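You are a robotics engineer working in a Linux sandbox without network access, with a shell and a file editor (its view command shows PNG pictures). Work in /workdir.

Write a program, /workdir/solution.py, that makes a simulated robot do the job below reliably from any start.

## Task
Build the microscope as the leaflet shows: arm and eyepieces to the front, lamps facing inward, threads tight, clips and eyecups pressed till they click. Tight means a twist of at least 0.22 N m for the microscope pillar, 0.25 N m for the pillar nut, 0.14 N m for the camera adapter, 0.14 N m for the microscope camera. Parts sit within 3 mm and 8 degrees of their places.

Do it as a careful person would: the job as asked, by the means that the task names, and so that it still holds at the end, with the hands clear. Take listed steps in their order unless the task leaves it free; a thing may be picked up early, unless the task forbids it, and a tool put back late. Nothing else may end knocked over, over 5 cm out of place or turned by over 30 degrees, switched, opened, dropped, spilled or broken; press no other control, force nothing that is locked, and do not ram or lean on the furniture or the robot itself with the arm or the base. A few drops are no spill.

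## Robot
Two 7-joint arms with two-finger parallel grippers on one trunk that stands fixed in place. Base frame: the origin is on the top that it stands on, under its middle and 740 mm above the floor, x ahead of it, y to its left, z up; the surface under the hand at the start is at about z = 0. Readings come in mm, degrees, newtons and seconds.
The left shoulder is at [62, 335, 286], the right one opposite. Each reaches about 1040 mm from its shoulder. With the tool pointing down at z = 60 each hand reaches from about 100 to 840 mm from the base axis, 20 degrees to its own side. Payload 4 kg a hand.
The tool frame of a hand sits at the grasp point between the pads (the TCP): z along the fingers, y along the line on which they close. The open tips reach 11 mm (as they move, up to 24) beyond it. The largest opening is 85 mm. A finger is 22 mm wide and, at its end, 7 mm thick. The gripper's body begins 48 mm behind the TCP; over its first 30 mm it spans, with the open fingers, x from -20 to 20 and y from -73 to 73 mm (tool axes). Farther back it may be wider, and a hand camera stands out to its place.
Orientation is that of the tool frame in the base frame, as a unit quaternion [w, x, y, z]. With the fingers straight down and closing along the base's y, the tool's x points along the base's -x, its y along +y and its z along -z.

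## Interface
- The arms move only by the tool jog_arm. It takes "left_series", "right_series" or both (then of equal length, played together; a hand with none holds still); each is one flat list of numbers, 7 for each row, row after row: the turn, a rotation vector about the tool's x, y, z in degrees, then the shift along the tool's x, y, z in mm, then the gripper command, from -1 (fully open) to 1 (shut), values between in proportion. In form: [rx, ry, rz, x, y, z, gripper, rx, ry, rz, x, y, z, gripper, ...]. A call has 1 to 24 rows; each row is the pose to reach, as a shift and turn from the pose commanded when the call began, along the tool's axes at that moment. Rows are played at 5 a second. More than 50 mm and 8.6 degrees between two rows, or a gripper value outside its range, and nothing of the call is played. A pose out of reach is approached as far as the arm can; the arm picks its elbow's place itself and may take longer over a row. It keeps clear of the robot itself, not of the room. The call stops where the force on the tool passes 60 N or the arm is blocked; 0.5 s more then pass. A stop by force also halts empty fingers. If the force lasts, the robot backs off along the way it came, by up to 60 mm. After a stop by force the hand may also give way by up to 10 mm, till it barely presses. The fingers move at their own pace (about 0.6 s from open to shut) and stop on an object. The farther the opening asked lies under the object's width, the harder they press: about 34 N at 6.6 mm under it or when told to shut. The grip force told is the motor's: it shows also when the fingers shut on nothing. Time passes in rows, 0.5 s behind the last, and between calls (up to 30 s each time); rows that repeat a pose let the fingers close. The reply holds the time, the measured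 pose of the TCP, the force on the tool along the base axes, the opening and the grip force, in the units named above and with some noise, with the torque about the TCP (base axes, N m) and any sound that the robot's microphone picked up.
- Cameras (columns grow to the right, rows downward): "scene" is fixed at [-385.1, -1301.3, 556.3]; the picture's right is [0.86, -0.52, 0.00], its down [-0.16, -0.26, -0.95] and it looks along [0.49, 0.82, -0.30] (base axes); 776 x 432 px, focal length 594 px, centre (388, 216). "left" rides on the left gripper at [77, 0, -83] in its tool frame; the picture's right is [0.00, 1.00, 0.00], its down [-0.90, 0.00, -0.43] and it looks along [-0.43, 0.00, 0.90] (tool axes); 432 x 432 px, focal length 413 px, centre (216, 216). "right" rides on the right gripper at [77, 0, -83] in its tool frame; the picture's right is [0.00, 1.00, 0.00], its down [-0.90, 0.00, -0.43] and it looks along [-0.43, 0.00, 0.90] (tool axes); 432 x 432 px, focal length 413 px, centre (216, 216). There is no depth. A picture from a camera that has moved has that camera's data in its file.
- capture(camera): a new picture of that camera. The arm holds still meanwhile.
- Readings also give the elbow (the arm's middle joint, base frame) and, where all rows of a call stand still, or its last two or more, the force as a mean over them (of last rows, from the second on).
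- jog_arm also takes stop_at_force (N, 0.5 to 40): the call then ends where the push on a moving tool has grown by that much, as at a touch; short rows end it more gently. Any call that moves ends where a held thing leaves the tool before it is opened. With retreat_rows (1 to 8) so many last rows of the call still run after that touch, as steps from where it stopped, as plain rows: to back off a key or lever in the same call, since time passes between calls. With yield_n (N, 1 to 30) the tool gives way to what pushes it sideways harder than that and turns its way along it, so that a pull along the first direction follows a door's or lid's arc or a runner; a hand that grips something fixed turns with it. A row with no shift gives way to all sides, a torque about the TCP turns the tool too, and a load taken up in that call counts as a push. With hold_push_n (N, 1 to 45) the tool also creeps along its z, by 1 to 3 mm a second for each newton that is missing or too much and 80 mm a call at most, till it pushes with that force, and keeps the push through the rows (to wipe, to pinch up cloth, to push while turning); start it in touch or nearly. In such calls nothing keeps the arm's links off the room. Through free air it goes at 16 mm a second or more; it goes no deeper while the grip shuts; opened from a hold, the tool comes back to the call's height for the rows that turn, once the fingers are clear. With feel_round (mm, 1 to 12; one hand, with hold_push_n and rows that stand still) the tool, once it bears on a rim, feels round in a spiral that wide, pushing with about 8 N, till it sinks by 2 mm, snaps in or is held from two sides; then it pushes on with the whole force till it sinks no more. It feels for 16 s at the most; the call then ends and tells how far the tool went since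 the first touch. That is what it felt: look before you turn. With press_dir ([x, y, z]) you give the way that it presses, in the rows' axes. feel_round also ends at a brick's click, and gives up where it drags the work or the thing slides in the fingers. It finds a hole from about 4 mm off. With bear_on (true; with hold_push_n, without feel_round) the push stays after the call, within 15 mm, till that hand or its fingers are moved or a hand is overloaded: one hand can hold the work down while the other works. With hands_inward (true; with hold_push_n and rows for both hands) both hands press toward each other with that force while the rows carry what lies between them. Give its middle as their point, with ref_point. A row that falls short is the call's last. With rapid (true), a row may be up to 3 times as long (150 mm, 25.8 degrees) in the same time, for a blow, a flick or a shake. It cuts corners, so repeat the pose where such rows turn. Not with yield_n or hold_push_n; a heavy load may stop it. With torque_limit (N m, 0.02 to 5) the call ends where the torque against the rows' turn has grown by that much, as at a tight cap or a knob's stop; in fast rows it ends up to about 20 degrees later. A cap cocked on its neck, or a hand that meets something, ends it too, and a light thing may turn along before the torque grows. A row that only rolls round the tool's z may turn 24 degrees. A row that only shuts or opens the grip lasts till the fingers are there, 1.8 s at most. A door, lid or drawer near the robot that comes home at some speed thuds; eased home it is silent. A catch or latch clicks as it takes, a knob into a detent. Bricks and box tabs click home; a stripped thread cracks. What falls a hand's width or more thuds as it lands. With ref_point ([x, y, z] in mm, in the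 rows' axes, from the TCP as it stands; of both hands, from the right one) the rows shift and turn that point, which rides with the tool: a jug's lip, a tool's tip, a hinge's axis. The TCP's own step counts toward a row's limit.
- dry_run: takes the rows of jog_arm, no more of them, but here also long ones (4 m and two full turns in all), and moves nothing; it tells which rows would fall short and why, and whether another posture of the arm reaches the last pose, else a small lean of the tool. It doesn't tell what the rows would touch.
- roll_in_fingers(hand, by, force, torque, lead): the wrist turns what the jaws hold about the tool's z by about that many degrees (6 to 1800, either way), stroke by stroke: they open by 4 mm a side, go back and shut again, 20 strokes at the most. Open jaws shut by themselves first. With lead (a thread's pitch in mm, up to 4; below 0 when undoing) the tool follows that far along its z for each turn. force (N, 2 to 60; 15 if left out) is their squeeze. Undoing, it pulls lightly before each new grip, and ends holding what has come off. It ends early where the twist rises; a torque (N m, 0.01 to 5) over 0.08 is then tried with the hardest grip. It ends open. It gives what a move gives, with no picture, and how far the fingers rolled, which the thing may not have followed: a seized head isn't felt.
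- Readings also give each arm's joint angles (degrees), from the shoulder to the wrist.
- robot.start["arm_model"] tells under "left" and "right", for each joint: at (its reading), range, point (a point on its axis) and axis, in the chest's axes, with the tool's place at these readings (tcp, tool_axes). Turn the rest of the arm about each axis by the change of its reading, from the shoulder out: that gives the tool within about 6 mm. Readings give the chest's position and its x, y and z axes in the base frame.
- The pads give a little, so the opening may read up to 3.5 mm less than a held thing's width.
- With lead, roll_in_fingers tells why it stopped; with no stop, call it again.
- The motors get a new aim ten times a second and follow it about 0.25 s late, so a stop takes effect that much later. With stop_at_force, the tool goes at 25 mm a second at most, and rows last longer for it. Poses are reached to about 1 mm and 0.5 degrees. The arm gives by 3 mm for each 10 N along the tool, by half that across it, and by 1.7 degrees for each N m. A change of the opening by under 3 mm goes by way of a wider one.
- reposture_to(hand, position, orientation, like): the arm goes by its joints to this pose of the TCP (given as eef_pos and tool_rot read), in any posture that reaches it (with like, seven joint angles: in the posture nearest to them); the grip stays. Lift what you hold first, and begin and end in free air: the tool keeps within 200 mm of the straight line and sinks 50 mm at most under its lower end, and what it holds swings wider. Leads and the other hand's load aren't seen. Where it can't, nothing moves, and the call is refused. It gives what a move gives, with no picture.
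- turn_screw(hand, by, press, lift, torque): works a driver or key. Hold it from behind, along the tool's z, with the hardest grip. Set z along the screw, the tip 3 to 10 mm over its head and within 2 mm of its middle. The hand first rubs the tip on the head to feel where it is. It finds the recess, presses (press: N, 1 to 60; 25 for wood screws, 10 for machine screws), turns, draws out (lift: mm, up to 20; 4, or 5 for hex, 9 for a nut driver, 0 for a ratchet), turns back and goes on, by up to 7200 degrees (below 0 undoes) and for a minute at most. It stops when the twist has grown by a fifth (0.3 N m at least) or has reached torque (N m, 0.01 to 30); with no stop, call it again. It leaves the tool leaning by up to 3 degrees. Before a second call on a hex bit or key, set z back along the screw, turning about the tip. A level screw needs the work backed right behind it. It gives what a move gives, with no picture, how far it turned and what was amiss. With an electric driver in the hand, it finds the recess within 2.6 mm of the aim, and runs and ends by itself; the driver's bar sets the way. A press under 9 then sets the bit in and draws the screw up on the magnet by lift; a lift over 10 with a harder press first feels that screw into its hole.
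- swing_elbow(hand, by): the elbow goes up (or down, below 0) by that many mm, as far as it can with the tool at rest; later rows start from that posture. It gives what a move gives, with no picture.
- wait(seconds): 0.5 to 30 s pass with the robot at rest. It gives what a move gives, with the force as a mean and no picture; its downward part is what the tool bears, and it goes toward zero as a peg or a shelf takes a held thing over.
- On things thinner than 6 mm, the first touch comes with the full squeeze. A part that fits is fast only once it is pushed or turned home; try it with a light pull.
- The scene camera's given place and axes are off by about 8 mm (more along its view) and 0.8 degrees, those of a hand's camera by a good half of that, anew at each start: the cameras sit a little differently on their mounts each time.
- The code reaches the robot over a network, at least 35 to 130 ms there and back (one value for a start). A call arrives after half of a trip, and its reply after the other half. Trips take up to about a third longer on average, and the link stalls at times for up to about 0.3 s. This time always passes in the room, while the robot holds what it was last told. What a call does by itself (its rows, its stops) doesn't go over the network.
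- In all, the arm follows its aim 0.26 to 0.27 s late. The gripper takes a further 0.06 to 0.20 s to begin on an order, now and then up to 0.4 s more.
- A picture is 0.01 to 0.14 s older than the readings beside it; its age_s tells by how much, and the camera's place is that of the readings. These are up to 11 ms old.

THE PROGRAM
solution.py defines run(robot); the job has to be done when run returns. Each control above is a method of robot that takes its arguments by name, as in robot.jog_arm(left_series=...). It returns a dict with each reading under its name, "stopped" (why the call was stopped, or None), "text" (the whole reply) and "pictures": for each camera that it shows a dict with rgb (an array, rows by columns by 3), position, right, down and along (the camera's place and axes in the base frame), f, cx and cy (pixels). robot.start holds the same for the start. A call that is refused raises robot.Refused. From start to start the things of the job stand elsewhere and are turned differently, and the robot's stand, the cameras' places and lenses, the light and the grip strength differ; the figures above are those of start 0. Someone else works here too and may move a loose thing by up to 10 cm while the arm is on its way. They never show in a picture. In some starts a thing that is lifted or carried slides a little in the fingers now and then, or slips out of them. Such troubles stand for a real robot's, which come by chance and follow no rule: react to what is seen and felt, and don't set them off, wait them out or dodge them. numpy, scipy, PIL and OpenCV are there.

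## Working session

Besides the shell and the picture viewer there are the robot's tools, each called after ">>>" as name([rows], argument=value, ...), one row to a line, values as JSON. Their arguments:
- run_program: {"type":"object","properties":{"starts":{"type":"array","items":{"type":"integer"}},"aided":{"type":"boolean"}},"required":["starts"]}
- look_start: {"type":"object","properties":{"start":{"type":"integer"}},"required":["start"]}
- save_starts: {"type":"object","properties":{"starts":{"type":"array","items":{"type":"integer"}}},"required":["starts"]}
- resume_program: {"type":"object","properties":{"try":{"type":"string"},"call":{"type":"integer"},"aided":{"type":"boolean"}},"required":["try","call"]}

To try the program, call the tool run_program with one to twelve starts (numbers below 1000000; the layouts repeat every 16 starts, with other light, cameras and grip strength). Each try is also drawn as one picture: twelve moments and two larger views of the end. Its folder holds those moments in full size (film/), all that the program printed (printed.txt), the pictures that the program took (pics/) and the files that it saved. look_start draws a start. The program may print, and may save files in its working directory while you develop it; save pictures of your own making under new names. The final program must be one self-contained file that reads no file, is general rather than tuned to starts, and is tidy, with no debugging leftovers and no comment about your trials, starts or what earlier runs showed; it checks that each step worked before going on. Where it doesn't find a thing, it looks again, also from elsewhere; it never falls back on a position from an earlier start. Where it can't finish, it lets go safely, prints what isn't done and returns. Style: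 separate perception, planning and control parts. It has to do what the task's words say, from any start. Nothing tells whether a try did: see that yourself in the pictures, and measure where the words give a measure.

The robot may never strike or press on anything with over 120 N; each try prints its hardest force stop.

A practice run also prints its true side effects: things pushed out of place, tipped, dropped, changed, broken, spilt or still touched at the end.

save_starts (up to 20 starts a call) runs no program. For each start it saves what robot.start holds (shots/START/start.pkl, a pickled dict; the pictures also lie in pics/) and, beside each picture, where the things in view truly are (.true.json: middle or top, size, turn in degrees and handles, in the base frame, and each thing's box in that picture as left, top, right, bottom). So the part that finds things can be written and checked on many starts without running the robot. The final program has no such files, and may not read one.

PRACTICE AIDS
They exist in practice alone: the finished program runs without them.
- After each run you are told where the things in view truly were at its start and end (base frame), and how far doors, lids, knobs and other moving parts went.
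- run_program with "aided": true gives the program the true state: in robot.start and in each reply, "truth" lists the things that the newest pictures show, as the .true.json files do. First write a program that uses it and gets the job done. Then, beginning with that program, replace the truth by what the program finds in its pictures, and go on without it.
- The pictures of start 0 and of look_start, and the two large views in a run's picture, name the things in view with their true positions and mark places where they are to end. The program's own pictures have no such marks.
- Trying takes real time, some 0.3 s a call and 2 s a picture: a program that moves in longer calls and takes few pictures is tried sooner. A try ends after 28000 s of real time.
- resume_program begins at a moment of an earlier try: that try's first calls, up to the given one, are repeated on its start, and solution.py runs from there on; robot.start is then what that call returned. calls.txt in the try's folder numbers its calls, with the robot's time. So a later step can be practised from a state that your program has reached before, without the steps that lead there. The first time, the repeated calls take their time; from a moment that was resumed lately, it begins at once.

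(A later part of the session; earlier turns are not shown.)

```bash
cd /workdir && cat src/60_control.py src/62_crew.py
```

```text
# ======================================================================
# Control
# ======================================================================

class Trouble(Exception):
    """Something didn't go as planned."""


class OutOfReach(Trouble):
    """No hand can get at a part."""


def paced(poses, stride, swing):
    """Poses along a path, one for each row, that start and end gently."""
    costs = [max(distance / stride, angle / swing) for distance, angle in map(gap, poses, poses[1:])]
    marks = np.r_[0, np.cumsum(costs)] + 1e-9 * np.arange(len(poses))
    count = int(np.ceil(marks[-1] + (1.2 if marks[-1] > 1 else 0)))
    paces = np.minimum(np.minimum(np.arange(count), np.arange(count)[::-1]) * 0.6 + 0.4, 1)
    places = np.interp(np.cumsum(paces) / paces.sum() * marks[-1], marks, np.arange(len(poses)))
    return [between(poses[i], poses[i + 1], place - i) for place in places for i in [min(int(place), len(poses) - 2)]]


class Hand:
    """An arm with its gripper and its camera."""

    STIFFNESS = 6.7     # N for each mm across the tool

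    def __init__(self, robot, readings, side):
        self.robot, self.readings, self.side = robot, readings, side
        self.linkage = Linkage(robot.start, side)
        self.mount = inverse(self.pose) @ View(robot.start['pictures'][side], side).told
        self.mount_error = np.eye(4)
        self.command = -1.0
        self.heard = ''

    def read(self, name):
        return np.array(self.readings[f'{self.side}_{name}'], float)

    @property
    def pose(self):
        return make_pose(Rotation.from_quat(np.roll(self.read('tool_rot'), -1)).as_matrix(), self.read('eef_pos'))

    @property
    def width(self):
        return float(self.read('width'))

    @property
    def roll(self):
        return self.read('joint angles')[6] * self.linkage.signs[6]

    def call(self, control, **arguments):
        reply = getattr(self.robot, control)(**arguments)
        self.readings.update(reply)
        self.heard += str(reply.get('sound') or reply.get('heard') or '')
        return reply

    def series(self, moves):
        """The rows for some moves, with turns that go on past half a turn."""
        values, last = [], np.zeros(3)
        for move in moves:
            offset, rotation = np.split(to_twist(move), 2)
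            last = min(rotation, rotation - 360 * unit(rotation), key=lambda vector: np.linalg.norm(vector - last))
            values += [*last, *offset, self.command]
        return {f'{self.side}_series': [float(value) for value in values]}

    def play(self, poses, **options):
        """Plays a row for each pose; returns why the rows were stopped, or None."""
        origin = self.pose
        for first in range(0, len(poses), 23):
            chunk = poses[first:first + 23]
            stopped = self.call('jog_arm', **self.series(inverse(origin) @ chunk), **options)['stopped']
            if stopped:
                return stopped
            origin = chunk[-1]
        return None

    def reaches(self, poses):
        """Whether the arm could go through some poses."""
        try:
            return 'fall short' not in self.robot.dry_run(**self.series(inverse(self.pose) @ poses))['text']
        except self.robot.Refused:
            return False

    def follow(self, poses, stride=46.0, **options):
        return self.play(paced(poses, stride, 8.0), **options)

    def glide(self, goal, stride=46.0, **options):
        return self.follow([self.pose, goal], stride, **options)

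    def slide(self, vector, stride=46.0, **options):
        """Moves by a vector given in the base frame."""
        return self.glide(shift(*vector) @ self.pose, stride, **options)

    def twist(self, centre, degrees, pace, **options):
        """Turns clockwise about the upright line through a point."""
        shares = np.linspace(0, 1, int(np.ceil(abs(degrees) / pace)) + 1)[1:]
        return self.play([shift(*centre[:2]) @ turn('z', -degrees * share) @ shift(*-centre[:2]) @ self.pose
                          for share in shares], **options)

    def press(self, direction, force):
        self.play([self.pose] * 4, hold_push_n=force, press_dir=(direction @ self.pose[:3, :3]).tolist())

    def rest(self):
        """Waits a moment, and returns the mean force on the tool."""
        self.call('wait', seconds=0.5)
        return self.read('mean force')

    def torque_about(self, centre):
        """The mean torque on the tool about the upright line through a point."""
        return np.mean([np.cross(self.pose[:3, 3] - centre, self.rest())[2] / 1000 + self.read('torque')[2] for _ in range(3)])

    def settle(self, goal, tolerance=0.4):
        """Trims the pose till it is at the goal."""
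        self.rest()
        for _ in range(4):
            distance, angle = gap(self.pose, goal)
            if distance < tolerance and angle < 0.3:
                break
            self.glide(goal)

    def aim_fingers(self, width):
        """Sets the opening that the fingers take during the next move."""
        self.command = float(np.clip(1 - width / 42.5, -1, 1))

    def set_opening(self, width):
        self.aim_fingers(width)
        self.play([self.pose] * 2)
        for _ in range(4):
            before = self.width
            self.rest()
            if abs(self.width - before) < 0.7:
                break

    def look(self):
        for _ in range(4):
            before = self.pose
            self.rest()
            if gap(before, self.pose)[0] < 0.5:
                break
        picture = self.robot.capture(camera=self.side)['pictures'][self.side]
        fingers = Body(Mesh([block(*box, DARK) for box in finger_boxes(self.width)]), self.pose)
        return View(picture, self.side, self.mount_error, [fingers])

    def reposture(self, goal):
        rotation = np.roll(Rotation.from_matrix(goal[:3, :3]).as_quat(), 1)
        self.call('reposture_to', hand=self.side, position=goal[:3, 3].tolist(), orientation=rotation.tolist(),
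                  like=(self.linkage.joints(goal) * self.linkage.signs).tolist())

    def raise_elbow(self):
        """Brings the elbow back up if it has swung aside."""
        joints = self.linkage.joints(self.pose)
        if np.linalg.norm(self.read('elbow') - self.linkage.elbow(joints)) > 60:
            self.call('swing_elbow', hand=self.side, by=300)


class Crew:
    """Both arms at the desk.  One moves and looks while the other waits out of its way."""

    PARKS = {'left': (35, 330, 400, 0, 0, 0), 'right': (-80, 400, 380, 0, 0, 0)}

    # For the parts that show their places well: how far they may have shifted and turned,
    # and how many pixels of their outline it takes to tell.
    PLAY = {'base': (1.2, 0.4, 150), 'clip': (0.7, 6, 80), 'arm': (1.2, 2, 500), 'zoom': (1.0, 0, 250), 'head': (1.2, 6, 500)}

    def __init__(self, robot):
        readings, self.refusal = dict(robot.start), robot.Refused
        self.hands = {side: Hand(robot, readings, side) for side in self.PARKS}
        self.parks = {side: hand.linkage.pose(self.PARKS[side]) for side, hand in self.hands.items()}
        self.desk = Desk([hand.linkage.shoulder for hand in self.hands.values()])
        self.planner = Planner({side: hand.linkage for side, hand in self.hands.items()},
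                               {side: hand.mount for side, hand in self.hands.items()})

    def other(self, hand):
        return self.hands['left' if hand.side == 'right' else 'right']

    def forget_sounds(self):
        for hand in self.hands.values():
            hand.heard = ''

    def has_heard(self, *sounds):
        return any(sound in hand.heard for sound in sounds for hand in self.hands.values())

    def room(self, side, without=(), clutter=True):
        """What an arm must keep clear of."""
        other = self.other(self.hands[side])
        return Room([arm_cloud(other.linkage, self.parks[other.side]), self.desk.back_wall(),
                     self.desk.clutter[:None if clutter else 0], *(body.cloud for body in self.desk.things(without))])

    def rooms(self, without=(), clutter=True):
        return {side: self.room(side, without, clutter) for side in self.hands}

    def stops(self, part, wish, keep_off=()):
        """Stations on free places at which a part may be put down, as near to a wish as may be."""
        stations = []
        for side in STEADY_SIDES[part.kind]:
            rest = part.mesh.toppled(np.array(side, float))
            rest = shift(*-apply(rest, part.mesh.middle)[:2]) @ rest
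            radius = np.linalg.norm(apply(rest, part.mesh.cloud)[:, :2], axis=1).max()
            period, fee = (SYMMETRY[part.kind], 2.5) if rest[2, 2] > 0.999 else (360, 4.0 if SYMMETRY[part.kind] else 5.5)
            stations += [Station(shift(*place) @ turn('z', yaw) @ rest, 40 * UP, fee=fee + rank / 20)
                         for rank, place in enumerate(self.desk.places_near(wish, radius, keep_off))
                         for yaw in range(0, period, 45) or (0,)]
        return stations

    def route(self, hand, start, goal, boxes, without=()):
        """The poses of a clear way for a hand, or None."""
        routers = (Router(hand.linkage, self.room(hand.side, without, clutter), boxes, start, goal) for clutter in (True, False))
        return next(filter(None, (router.find() for router in routers)), None)

    def travel(self, hand, goal, load=None):
        """Takes a hand, with the bounds of its load, to a pose, over the things in between."""
        if goal is not self.parks[hand.side]:
            self.park(self.other(hand))
        boxes = hand_boxes(85) if load is None else np.vstack([hand_boxes(hand.width), load])
        for _ in range(2):
            route = self.route(hand, hand.pose, goal, boxes)
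            if route is None:
                raise Trouble('there is no clear way for the arm')
            stopped = hand.follow(route)
            if stopped:
                raise Trouble(f'the {hand.side} arm was stopped: {stopped}')
            hand.raise_elbow()
            distance, angle = gap(hand.pose, goal)
            if distance < 8 and angle < 4:
                return
            log('short', hand.side, distance, angle, hand.read('joint angles'), hand.readings['text'][-300:])  #DEV
        self.planner.shunned.append((hand.side, goal @ shift(z=STAND_OFF), 3.0))
        raise Trouble(f'the {hand.side} arm fell short of its goal')

    def park(self, hand):
        if gap(hand.pose, self.parks[hand.side])[0] > 20:
            self.travel(hand, self.parks[hand.side])

    def get_ready(self):
        """Brings both arms to their waiting places with the elbows up, and notes how hard they grip."""
        for hand in self.hands.values():
            hand.slide((390 - hand.pose[2, 3]) * UP)
        forces = []
        for side in ('right', 'left'):
            hand = self.hands[side]
            try:
                hand.reposture(self.parks[side])
            except hand.robot.Refused:
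                self.park(hand)
            hand.set_opening(0)
            forces.append(float(hand.read('finger_force')))
            hand.aim_fingers(85)
        self.planner.strength = min(forces)
        log('strength', forces)  #DEV

    def look_at(self, target, distance, slant, roll, sides=None):
        """A view of a target in a list, which is empty if no arm can take it."""
        target = np.array(target, float)
        options = [(*self.planner.viewpoint(side, self.room(side), target, distance, slant, roll), side)
                   for side in sides or self.hands]
        cost, pose, side = min(options, key=lambda option: option[0])
        if cost > 3.5:
            log('no viewpoint', target, distance, slant, roll, cost)  #DEV
            return []
        self.hands[side].aim_fingers(85)
        try:
            self.travel(self.hands[side], pose)
        except Trouble as trouble:
            print(f'A look is left out: {trouble}.')
            return []
        return [self.hands[side].look()]

    def survey(self, offset=0):
        """Views of the whole desk, row by row, and of its front edge."""
        views = []
        for side, rows, edge in (('left', (290, 100, -90), [(50, -150)]),
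                                 ('right', (-850, -660, -470, -280), [(50, 150), (0, -560)])):
            for number, y in enumerate(rows):
                way = 1 if number % 2 else -1
                for x, slant, roll in [(130, 22, -45), (330, 10, 0), (530, 0, 45)][::-way]:
                    views += self.look_at((x + offset / 3, y - offset, 0), 470, slant, roll * way, [side])
            for x, y in edge:
                views += self.look_at((x, y + offset / 3, 0), 470, 0, offset / 2, [side])
        return views

    def calibrate(self, views):
        errors = calibrate(views, {side: hand.mount_error for side, hand in self.hands.items()})
        for side, hand in self.hands.items():
            hand.mount_error = errors[side]
            log('mount', side, to_twist(errors[side]))  #DEV

    def take_stock(self):
        """Finds the parts, and finds from close looks at the bare desk how the cameras sit."""
        views = self.survey()
        self.calibrate(views)
        self.desk.take_stock(views)
        log_parts(self.desk, views)  #DEV
        if self.desk.missing():
            views += self.survey(offset=80)
            self.calibrate(views)
            self.desk.take_stock(views)
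            log_parts(self.desk, views)  #DEV
        for side in ('right', 'left'):
            for place in self.bare_places(side)[:4]:
                close = [view for roll in (-70, 0, 70) for view in self.look_at(place, 190, 25.5, roll, [side])]
                views += close
                if len(close) == 3:
                    break
        self.calibrate(views)
        if 'base' not in self.desk.built:
            raise Trouble('the base is not to be seen')
        self.locate('base', views_of(self.desk.built['base'], views, count=8), loose=True)

    def bare_places(self, side):
        """Free places of the desk, first those that an arm reaches with ease."""
        shoulder = self.hands[side].linkage.shoulder
        places = [np.r_[place, 0] for radius in (90, 60) for place in sorted(
            self.desk.free_places(radius), key=lambda place: abs(np.linalg.norm(place - shoulder[:2]) - 450))]
        room = self.room(side)
        return list(itertools.islice((place for place in places if all(
            self.planner.viewpoint(side, room, place, 190, 25.5, roll)[0] < 1 for roll in (-70, 0, 70))), 4))

    def look_round(self, target, distance, rolls=(-70, 0, 70)):
        """Views of a target from several sides."""
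        views = [view for roll in rolls for view in self.look_at(target, distance, 20, roll)]
        if len(views) < 2:
            views += [view for roll in rolls for view in self.look_at(target, distance + 110, 10, roll)]
        return views

    def locate(self, name, views, loose=False):
        """Corrects the place of a built part from views, by way of the nearest part that shows it well.
        A loose look allows for more."""
        desk = self.desk
        while desk.built[name].kind not in self.PLAY:
            name = STEP_OF[name].onto
        part, others = desk.built[name], [other for other in desk.built.values() if other is not desk.built[name]]
        play, turning, length = self.PLAY[part.kind]
        spread = [play, play, 0, 0, 0, turning]
        yaws = (0, -2.5 * turning, 2.5 * turning) if loose else (0,)
        fits = [fit_pose(Body(LANDMARKS[part.kind], part.pose @ turn('z', yaw)), views, spread, others, part.pose)
                for yaw in yaws if views]
        fit = max(fits, key=lambda fit: fit.support, default=Fit(part.pose, 0, 0))
        log('locate', name, to_twist(inverse(part.pose) @ fit.pose), fit.support, round(fit.length), keep=views and (Body(LANDMARKS[part.kind], fit.pose), *views))  #DEV
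        if fit.length > length and fit.support > 0.33:
            desk.move_built(name, fit.pose)
        elif fit.length > length and name == 'base' and fit_pose(part, views, spread, others).support < 0.33:
            desk.base_in_doubt = True
            raise Trouble('the base is not where it was')

    def find_base(self):
        """Looks for the base, and for what is built on it, round where it was."""
        desk, base = self.desk, self.desk.built['base']
        views = self.look_round(base.middle, 480)
        known = desk.things(desk.built.values())
        volume = Volume(views, base.middle[:2] - 260, base.middle[:2] + 260, known)
        guesses = [base.pose, *(pose for _, pose in volume.candidates('base', np.eye(4), True, 8))]
        fits = [fit_pose(Body(base.mesh, pose), views, [3, 3, 0, 0, 0, 2], known) for pose in guesses]
        best = max(fits, key=lambda fit: fit.support - gap(fit.pose, base.pose)[1] / 1000)
        log('find base', to_twist(inverse(base.pose) @ best.pose), best.support)  #DEV
        if best.support > 0.35:
            desk.move_built('base', best.pose)
        desk.base_in_doubt = False
        self.locate('base', views, loose=True)
        top = list(desk.built)[-1]
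        self.locate(top, self.look_round(desk.built[top].middle, 280, (-45, 45)), loose=True)

    def find_in_guide(self, step, seat):
        """A part that was lost near its seat and is in the guide there, or None."""
        desk = self.desk
        if not desk.lost or np.linalg.norm(desk.lost[-1][:2] - seat[:2, 3]) > 130:
            return None
        views = self.look_round(apply(seat, MESHES[step.kind].middle), 200 + MESHES[step.kind].radius)
        heights = np.arange(0, min(step.mouth, 24) + 1, 2.0)
        yaws = range(-30, 31, 15) if step.kind in ('clip', 'arm', 'head', 'camera') else (0,)
        part = max((examine(step.kind, seat @ shift(z=z) @ turn('z', yaw), views, desk.things(), 0.3)
                    for z in heights for yaw in yaws), key=lambda part: part.quality)
        offset = to_twist(inverse(seat) @ part.pose)
        log('in guide', offset, part.quality, keep=views and (part, *views))  #DEV
        if part.quality < Desk.LIKELY or np.linalg.norm(offset[:2]) > 4:
            return None
        desk.parts.append(part)
        desk.lost.pop()
        return part

    def find_missing(self):
        """Looks for the missing parts: round where they were last, then all over the desk."""
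        desk = self.desk
        while desk.lost:
            place = desk.lost.pop()
            if desk.missing():
                views = self.look_round(place * [1, 1, 0], 430)
                desk.review(views)
                desk.search_near(views, place, 220)
                log_parts(desk, views)  #DEV
        if desk.missing():
            views = self.survey(offset=40)
            desk.review(views)
            desk.take_stock(views)
            desk.lost.clear()
            log_parts(desk, views)  #DEV

    def inspect(self, part):
        """Takes a close look at a part that lies askew or was poorly seen, and finds it anew."""
        views = self.look_round(part.middle, 200 + part.mesh.radius)
        if len(views) > 1:
            self.desk.forget(part)
            self.desk.search_near(views, part.middle, 40 + part.mesh.radius)
            log_parts(self.desk, views, part.kind)  #DEV
            if self.desk.missing()[part.kind]:
                self.desk.mistakes.append(part)
                raise Trouble(f'the {part.kind} is not where it seemed to be')
            self.desk.lost.pop()
            part = [other for other in self.desk.parts if other.kind == part.kind][-1]
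        return part
```

```bash
cd /workdir && cat src/64_fitter.py
```

```text
@dataclass
class Hold:
    """A part in a hand: the grasp, the part's pose in the tool frame, and how the hand's camera shows it."""
    hand: Hand
    part: Part
    grasp: Grasp
    opening: float
    load: np.ndarray
    imprint: Imprint = None
    entered: bool = False

    @property
    def body(self):
        return Body(self.part.mesh, self.hand.pose @ self.load)

    @property
    def empty(self):
        return self.hand.width < 2.5

    def tool_for(self, pose):
        return pose @ inverse(self.load)

    def height_over(self, goal):
        return (inverse(goal) @ self.body.pose)[2, 3]


class Carrier:
    """Takes parts, carries them and puts them down."""

    SLOW, BRISK = 1.2, 5.0      # mm for each row, where a touch is and isn't expected

    def __init__(self, crew):
        self.crew, self.desk, self.planner = crew, crew.desk, crew.planner
        self.hold = None
        self.tare = np.zeros(3)

    def failing_berth(self, transfer):
        """The berth of a transfer to which there is no route that the arm can follow, if there is one."""
        hand, start, end = self.crew.hands[transfer.side], transfer.start, transfer.end
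        self.crew.park(self.crew.other(hand))
        part, poses = start.station.part, []
        loaded = np.vstack([hand_boxes(start.grasp.grip.width), load_box(part.mesh, inverse(start.grasp.pose))])
        legs = [(start, hand.pose, start.tool @ shift(z=-STAND_OFF), hand_boxes(85), ()),
                (end, shift(*start.station.way) @ start.tool, shift(*end.station.way) @ end.tool, loaded, [part])]
        for berth, *leg in legs[:1 if start.station is end.station else 2]:
            route = self.crew.route(hand, *leg)
            poses += [*spaced(route, 10), berth.tool] if route else []
            if not route or not hand.reaches(poses):
                log('not reached', transfer.side, berth is start, berth.grasp.tilt, berth.grasp.azimuth, route and hand.robot.last_text)  #DEV
                return berth
        return None

    def workable(self, plan, rooms):
        """The best transfer of a plan that the arm can follow, or None."""
        for _ in range(10):
            transfer = plan(rooms)
            failing = transfer and self.failing_berth(transfer)
            if not failing:
                log_plan(transfer)  #DEV
                return transfer
            self.planner.shunned.append((transfer.side, failing.tool, np.inf))
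        return None

    def choose(self, plan, part):
        """A transfer by a plan for a part, or None.  Loose parts that are in the way are moved first."""
        for _ in range(3):
            transfer = self.workable(plan, self.crew.rooms([part]))
            if transfer or not self.make_room(plan, part):
                break
        return transfer or self.workable(plan, self.crew.rooms([part], clutter=False))

    def make_room(self, plan, part):
        """Moves a loose part that hinders a plan to a free place; returns whether it could."""
        others = [other for other in self.desk.loose() if other is not part]
        ideal = plan(self.crew.rooms([part, *others]))
        if ideal is None:
            return False
        berths = ideal.start, ideal.end
        gaps = {other: min(berth.distance_from(other) for berth in berths) for other in others}
        for other in sorted((other for other in others if gaps[other] < 8), key=gaps.get):
            stops = self.crew.stops(other, other.middle, [apply(berth.tool, [0, 0, z]) for berth in berths for z in (0, -150)])
            transfer = self.workable(partial(self.planner.transfer, other.kind, station_of(other), [], stops),
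                                     self.crew.rooms([other]))
            if transfer:
                self.take(transfer)
                self.put_down(transfer.goal)
                return True
        return False

    def plan_for(self, part, target):
        between_both = [330, np.clip((part.middle[1] + target.pose[1, 3]) / 2, -250, 100)]
        return partial(self.planner.transfer, part.kind, station_of(part), self.crew.stops(part, between_both), [target])

    def easiest(self, kind, target):
        """The loose part of a kind that is brought to the target most easily."""
        def effort(part):
            transfer = self.plan_for(part, target)(self.crew.rooms([part]))
            return transfer.cost if transfer else np.inf

        parts = [part for part in self.desk.loose() if part.kind == kind]
        if not parts:
            raise Trouble(f'the {kind} is not to be seen')
        return min(parts, key=effort) if len(parts) > 1 else parts[0]

    def fetch(self, kind, target):
        """Takes a loose part of a kind so that it can be brought to the target; returns the pose to give it."""
        part = self.easiest(kind, target)
        for _ in range(5):
            if part.lean > 8 or part.quality < Desk.LIKELY:
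                part = self.crew.inspect(part)
            transfer = self.choose(self.plan_for(part, target), part)
            if transfer is None:
                part.quality = 0
                raise Trouble(f'no hand can bring the {kind} to its place')
            self.take(transfer)
            if transfer.end.station is target:
                self.hold.opening = transfer.end.opening
                return transfer.goal
            self.put_down(transfer.goal)
        raise Trouble(f'the {kind} could not be handed on')

    def approach(self, transfer):
        """Brings the open hand before the part that it is to take; returns a view from there."""
        hand = self.crew.hands[transfer.side]
        hand.aim_fingers(85)
        self.crew.travel(hand, transfer.start.tool @ shift(z=-STAND_OFF))
        return hand.look()

    def take(self, transfer):
        """Looks at a part once more, grips it and lifts it."""
        station, part = transfer.start.station, transfer.start.station.part
        view = self.approach(transfer)
        self.desk.review([view], part)
        log('seen', part.kind, to_twist(inverse(station.pose) @ part.pose), part.quality, keep=(part, view))  #DEV
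        if self.desk.lost or gap(station.pose, part.pose)[0] > 5:
            raise Trouble('a part has been moved')
        self.grip(transfer)
        self.note_load()
        if self.hold.hand.slide(station.way, self.BRISK, stop_at_force=WEIGHTS[part.kind] + 7) and not self.hold.empty:
            self.desk.held = None
            raise Trouble(f'the {part.kind} did not come up freely')
        self.require_hold()

    def grip(self, transfer):
        """Comes in from the stand-off, ready to stop at a touch, and shuts the fingers on the part."""
        hand, grasp, part = self.crew.hands[transfer.side], transfer.start.grasp, transfer.start.station.part
        tool = part.pose @ grasp.pose
        before = tool @ shift(z=max(apply(inverse(grasp.pose), part.mesh.cloud)[:, 2].min(), -40) - 29)
        hand.aim_fingers(transfer.start.opening)
        self.hold = Hold(hand, part, grasp, transfer.start.opening, inverse(grasp.pose))
        hand.glide(before, 20)
        hand.settle(before, 0.8)
        self.tare = hand.read('mean force')
        if not hand.glide(tool, self.BRISK, stop_at_force=6):
            hand.settle(tool)
        elif gap(hand.pose, tool)[0] > 3:
            raise Trouble(f'the fingers met something on the way to the {part.kind}')
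        self.ease_off(1.5)
        hand.set_opening(0)
        log('grip', hand.width, hand.read('finger_force'), hand.read('mean force'), to_twist(inverse(tool) @ hand.pose))  #DEV
        if abs(hand.width - grasp.grip.width) > 4:
            raise Trouble(f'the fingers missed the {part.kind}')
        centred = to_twist(inverse(hand.pose) @ tool) * [1, 0, 1, 0, 1, 0]
        self.hold.load = from_twist(centred) @ inverse(grasp.pose)

    def note_load(self):
        """Notes that the gripped part goes with the hand from now on, and how it shows there."""
        hold = self.hold
        view = hold.hand.look()
        self.desk.held = hold.part
        hold.imprint = Imprint(hold.body, view, hold.hand.pose, hold.grasp.contact, near(self.desk.things(), hold.part, 50))
        log('in hand', to_twist(inverse(hold.load) @ hold.imprint.load), hold.imprint.support, keep=(Body(hold.part.mesh, hold.hand.pose @ hold.imprint.load), view))  #DEV

    def require_hold(self):
        if self.hold.empty:
            raise Trouble(f'the {self.hold.part.kind} has slipped out of the fingers')

    def check_hold(self):
        """Looks whether the part has slid in the fingers, and notes its new place there; returns the view."""
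        hold = self.hold
        view, tool, before = hold.hand.look(), hold.hand.pose, hold.imprint
        self.require_hold()
        others = near(self.desk.things(), hold.body, 50)
        share = before.share(view, tool, others)
        log('hold', share, hold.hand.width, keep=(hold.body, view))  #DEV
        if share < 0.3:
            hold.imprint = before.after_slide(view, tool, others)
            distance, angle = gap(*(imprint.load @ shift(*hold.grasp.contact) for imprint in (before, hold.imprint)))
            hold.load = hold.imprint.load @ inverse(before.load) @ hold.load
            log('slid', to_twist(inverse(before.load) @ hold.imprint.load), before.support, hold.imprint.support, keep=(hold.body, view))  #DEV
            print(f'The {hold.part.kind} has slid in the fingers by {distance:.0f} mm and {angle:.0f} degrees.')
            if angle > 12 or hold.imprint.support < min(0.42, 0.85 * before.support):
                raise Trouble(f'the {hold.part.kind} sits badly in the fingers')
        view.own_parts.append(hold.body)
        return view

    def carry(self, pose):
        """Brings the held part to a pose, and returns a view from there."""
        hold = self.hold
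        inject_drop(self, pose)  #DEV
        self.crew.travel(hold.hand, hold.tool_for(pose), load_box(hold.part.mesh, hold.load))
        return self.check_hold()

    def hover(self, pose):
        """Brings the held part exactly to a pose nearby; returns whether it got there without a touch."""
        hand, tool = self.hold.hand, self.hold.tool_for(pose)
        free = not hand.glide(tool, self.BRISK, stop_at_force=5)
        if free:
            hand.settle(tool)
            self.tare = hand.read('mean force')
        self.require_hold()
        return free

    def ease_off(self, push):
        """Draws back along the fingers as far as they press harder than a push."""
        hand = self.hold.hand
        excess = (hand.rest() - self.tare) @ -hand.pose[:3, 2] - push
        if excess > 0.7:
            hand.glide(hand.pose @ shift(z=-0.3 * excess))

    def let_go(self):
        """Eases off, opens the fingers and draws back; returns a view from there."""
        hand = self.hold.hand
        self.ease_off(WEIGHTS[self.hold.part.kind] + 1.5)
        hand.set_opening(max(self.hold.opening, hand.width))
        self.hold = self.desk.held = None
        hand.glide(hand.pose @ shift(z=-STAND_OFF), 20)
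        hand.set_opening(85)
        return hand.look()

    def put_down(self, pose):
        """Lays the held part on the desk."""
        hold = self.hold
        self.carry(shift(z=35) @ pose)
        if self.hover(shift(z=5) @ pose):
            hold.hand.slide(-12 * UP, self.SLOW, stop_at_force=2.5)
        hold.part.pose, hold.opening = pose, hold.grasp.opening()
        view = self.let_go()
        if hold.part.plumb:
            self.desk.review([view], hold.part)
        if hold.part not in self.desk.parts:
            raise Trouble(f'the {hold.part.kind} has not stayed where it was put')

    def set_aside(self):
        """Lets the held part down on a free place till it touches, however it may sit in the fingers."""
        hold, hand = self.hold, self.hold.hand
        hand.slide(25 * unit(UP - hand.pose[:3, 2]), self.BRISK, stop_at_force=10)
        here = Station(hand.pose @ inverse(hold.grasp.pose), UP)
        transfer = self.planner.transfer(hold.part.kind, here, [], self.crew.stops(hold.part, hold.body.middle),
                                         self.crew.rooms(), held=(hand.side, hold.grasp))
        if transfer is None:
            raise Trouble(f'there is no free place for the {hold.part.kind}')
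        load = load_box(hold.part.mesh, hold.load) + [-10, 10]
        height = 25 - min(apply(transfer.end.tool @ hold.load, hold.part.mesh.cloud)[:, 2].min(), 0)
        self.crew.travel(hand, shift(z=height) @ transfer.end.tool, load)
        self.tare = hand.rest()
        hand.slide(-(height + 8) * UP, 2 * self.SLOW, stop_at_force=3)
        hold.part.pose, hold.opening = hold.body.pose, hold.grasp.opening()
        self.desk.forget(hold.part)
        self.let_go()

    def free_hand(self):
        """Ends a hold that a trouble has left.  A part that was carried has to be found anew."""
        hold = self.hold
        if hold is None:
            return
        hold.hand.rest()
        if self.desk.held is None:
            self.planner.shunned.append((hold.hand.side, hold.part.pose @ hold.grasp.pose, 1.5))
            hold.part.quality = 0
            self.let_go()
        elif hold.empty or hold.entered:
            hold.part.pose = hold.body.pose
            self.desk.forget(hold.part)
            self.let_go()
        else:
            self.set_aside()


def spaced(poses, count):
    return [poses[i] for i in np.unique(np.linspace(0, len(poses) - 1, count).astype(int))]


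def ring(radius, count):
    return [(radius * np.cos(angle), radius * np.sin(angle)) for angle in np.arange(count) * 2 * np.pi / count]


class Fitter(Carrier):
    """Sets parts in their places: by feel, with a click, or on a thread."""

    # Where to feel for an opening, round by round, with a new look before each round.
    PROBES = [[(0, 0)], [(0, 0), *ring(1.1, 6)], [(0, 0), *ring(2.2, 12)], [(0, 0), *ring(3.3, 16)]]

    @staticmethod
    def gentleness(goal):
        """A push at a slant turns the head, so it has to be lighter."""
        return 1.0 if goal[2, 2] > 0.9 else 0.6

    def lower(self, goal, height, stride):
        """Lowers the held part along the goal's axis to a height over it; returns whether it met something."""
        hold, share = self.hold, self.gentleness(goal)
        met = hold.hand.slide(goal[:3, 2] * (height - hold.height_over(goal)), stride * share, stop_at_force=3.5 * share)
        self.require_hold()
        log('  lower', height, bool(met), to_twist(inverse(goal) @ hold.body.pose), hold.hand.heard)  #DEV
        return bool(met)

    def lift(self, goal, height):
        self.hold.hand.slide(goal[:3, 2] * (height - self.hold.height_over(goal)), self.BRISK, stop_at_force=15)
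        self.require_hold()

    def give_way(self, goal):
        """Moves along with what pushes the held part sideways; returns whether there was such a push."""
        hand, axis = self.hold.hand, goal[:3, 2]
        force = hand.rest() - self.tare
        sideways = force - axis * (force @ axis)
        log('  force', force @ goal[:3, :3], 'at', to_twist(inverse(goal) @ self.hold.body.pose), hand.heard)  #DEV
        if np.linalg.norm(sideways) < 1.8 * self.gentleness(goal):
            return False
        hand.slide(sideways / hand.STIFFNESS + 0.2 * unit(sideways))
        return True

    def enter(self, goal, step, offsets):
        """Feels for the opening at some offsets from the goal's axis; returns whether the held part is in it."""
        hold, highest = self.hold, step.mouth
        if not self.hover(goal @ shift(z=step.depth + 3)) or (step.lead and self.lower(goal, step.mouth + 3, self.BRISK)):
            return False
        for offset in offsets:
            if not self.hover(goal @ shift(*offset, step.mouth + 3)):
                break
            for _ in range(3):
                met = self.lower(goal, max(step.mouth - 5, step.rest - 2.5), self.SLOW)
                highest = max(highest, hold.height_over(goal))
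                inside = highest - min(2.5, 0.55 * (step.mouth - step.rest))
                if not met or hold.height_over(goal) < inside:
                    hold.entered = True
                    return True
                hold.hand.press(-goal[:3, 2], 5 * self.gentleness(goal))
                if not self.give_way(goal) and hold.height_over(goal) > inside:
                    break
            self.lift(goal, step.mouth + 3)
        return False

    def seat(self, goal, rest):
        """Lowers the held part down its guide till it bears at a height over the goal."""
        hold, jams = self.hold, 0
        while jams < 9:
            self.give_way(goal)
            height = hold.height_over(goal)
            if height < rest - 6:
                break
            near_seat = height < rest + 6
            if self.lower(goal, *((min(height, rest) - 3, self.SLOW) if near_seat else (max(height - 45, rest + 4), self.BRISK))):
                hold.hand.press(-goal[:3, 2], (4 + jams) * self.gentleness(goal))
                if not self.give_way(goal) and hold.height_over(goal) < rest + 2.5:
                    return
                jams += 1
                if jams % 3 == 2:
                    self.check_hold()
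        raise Trouble(f'the {hold.part.kind} does not come to its seat')

    def click(self, goal):
        """Presses the held part ever harder till it clicks.  If nothing is heard, a light pull tells if it is fast."""
        hand = self.hold.hand
        for force in (4, 6, 8, 10, 12, 15, 18):
            if self.crew.has_heard('snap', 'click'):
                return
            hand.press(-goal[:3, 2], force)
            self.give_way(goal)
        if not self.crew.has_heard('snap', 'click'):
            self.ease_off(0)
            fast = hand.slide(2.5 * goal[:3, 2], 0.4, stop_at_force=2)
            hand.press(-goal[:3, 2], 8)
            if not fast:
                raise Trouble(f'the {self.hold.part.kind} does not click')

    def follow_push(self, centre):
        """Shifts the noted centre of a thread toward where the part pushes the hand."""
        centre[:2] += 0.5 * (self.hold.hand.rest() - self.tare)[:2] / self.hold.hand.STIFFNESS

    def regrip(self, centre, back):
        """Opens the fingers, turns back about a thread, and grips the part anew where it stands at a centre."""
        hold, hand = self.hold, self.hold.hand
        self.ease_off(0)
        hand.set_opening(85 if SYMMETRY[hold.part.kind] else hold.opening)
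        if back:
            hand.twist(centre, -back, 12)
        hold.load = inverse(hold.grasp.pose)
        hand.settle(shift(*centre) @ turn('z', heading(hold.body.pose[:3, 0])) @ hold.grasp.pose)
        self.tare = hand.rest()
        hand.set_opening(0)
        self.require_hold()
        self.follow_push(centre)

    def tighten(self, centre, torque, push=0):
        """Turns on in small steps till the twist has reached a torque or grows no more; returns the twist reached."""
        hand, twists = self.hold.hand, [0.0]
        while len(twists) < 18 and twists[-1] < torque:
            self.give_way(np.eye(4))
            hand.twist(centre, np.clip(10 * (torque - twists[-1]), 1, 2.5), 0.7, **({'hold_push_n': push} if push else {}))
            first = hand.read('torque')[2]  #DEV
            twists.append(hand.torque_about(centre))
            log('  tighten', twists[-1], first, hand.read('mean force'), heading(hand.pose[:3, 0]), hand.pose[:3, 3] - centre, hand.heard)  #DEV
            if len(twists) > 7 and max(twists[-4:]) < max(twists[:-4]) + 0.012:
                break
        return max(twists)

    def screw(self, goal, thread):
        """Runs the held part down its thread, slowly where that may end, and tightens it; returns the twist reached."""
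        hand, centre = self.hold.hand, self.hold.body.pose[:3, 3]
        height = self.hold.height_over(goal)
        turns, height = (int(thread.start / thread.pitch), thread.start) if height > thread.start - 2.5 else (0, height)
        turned = 0.0
        while turned < 360 * (thread.start / thread.pitch + 2.5):
            before, room, free = hand.pose, max(90 - hand.roll, 8), 360 * turns - 70 - turned
            stopped = hand.twist(centre, *((min(room, free), 8) if free > 15 else (room, 3)), torque_limit=0.1,
                                 hold_push_n=thread.push)
            turned += wrap(heading(before[:3, 0]) - heading(hand.pose[:3, 0]) - 90) + 90
            log('  stroke', round(turned), bool(stopped), self.hold.height_over(goal), hand.read('ft_force'), hand.read('torque'), hand.pose[:2, 3] - centre[:2], hand.heard)  #DEV
            self.follow_push(centre)
            centre[2] = goal[2, 3] + max(height - turned / 360 * thread.pitch, 0)
            if stopped or hand.roll > 60:
                self.regrip(centre, 90 * round((hand.roll + (0 if stopped else 90)) / 90))
            if stopped:
                reached = self.tighten(centre, thread.wanted, thread.last_push)
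                if 0.08 < reached < thread.needed + 0.03:
                    self.regrip(centre, 90 * round(hand.roll / 90))
                    reached = max(reached, self.tighten(centre, thread.wanted, thread.last_push))
                if reached > 0.08:
                    return reached
                turned += 20
        raise Trouble(f'the {self.hold.part.kind} does not get tight')
```

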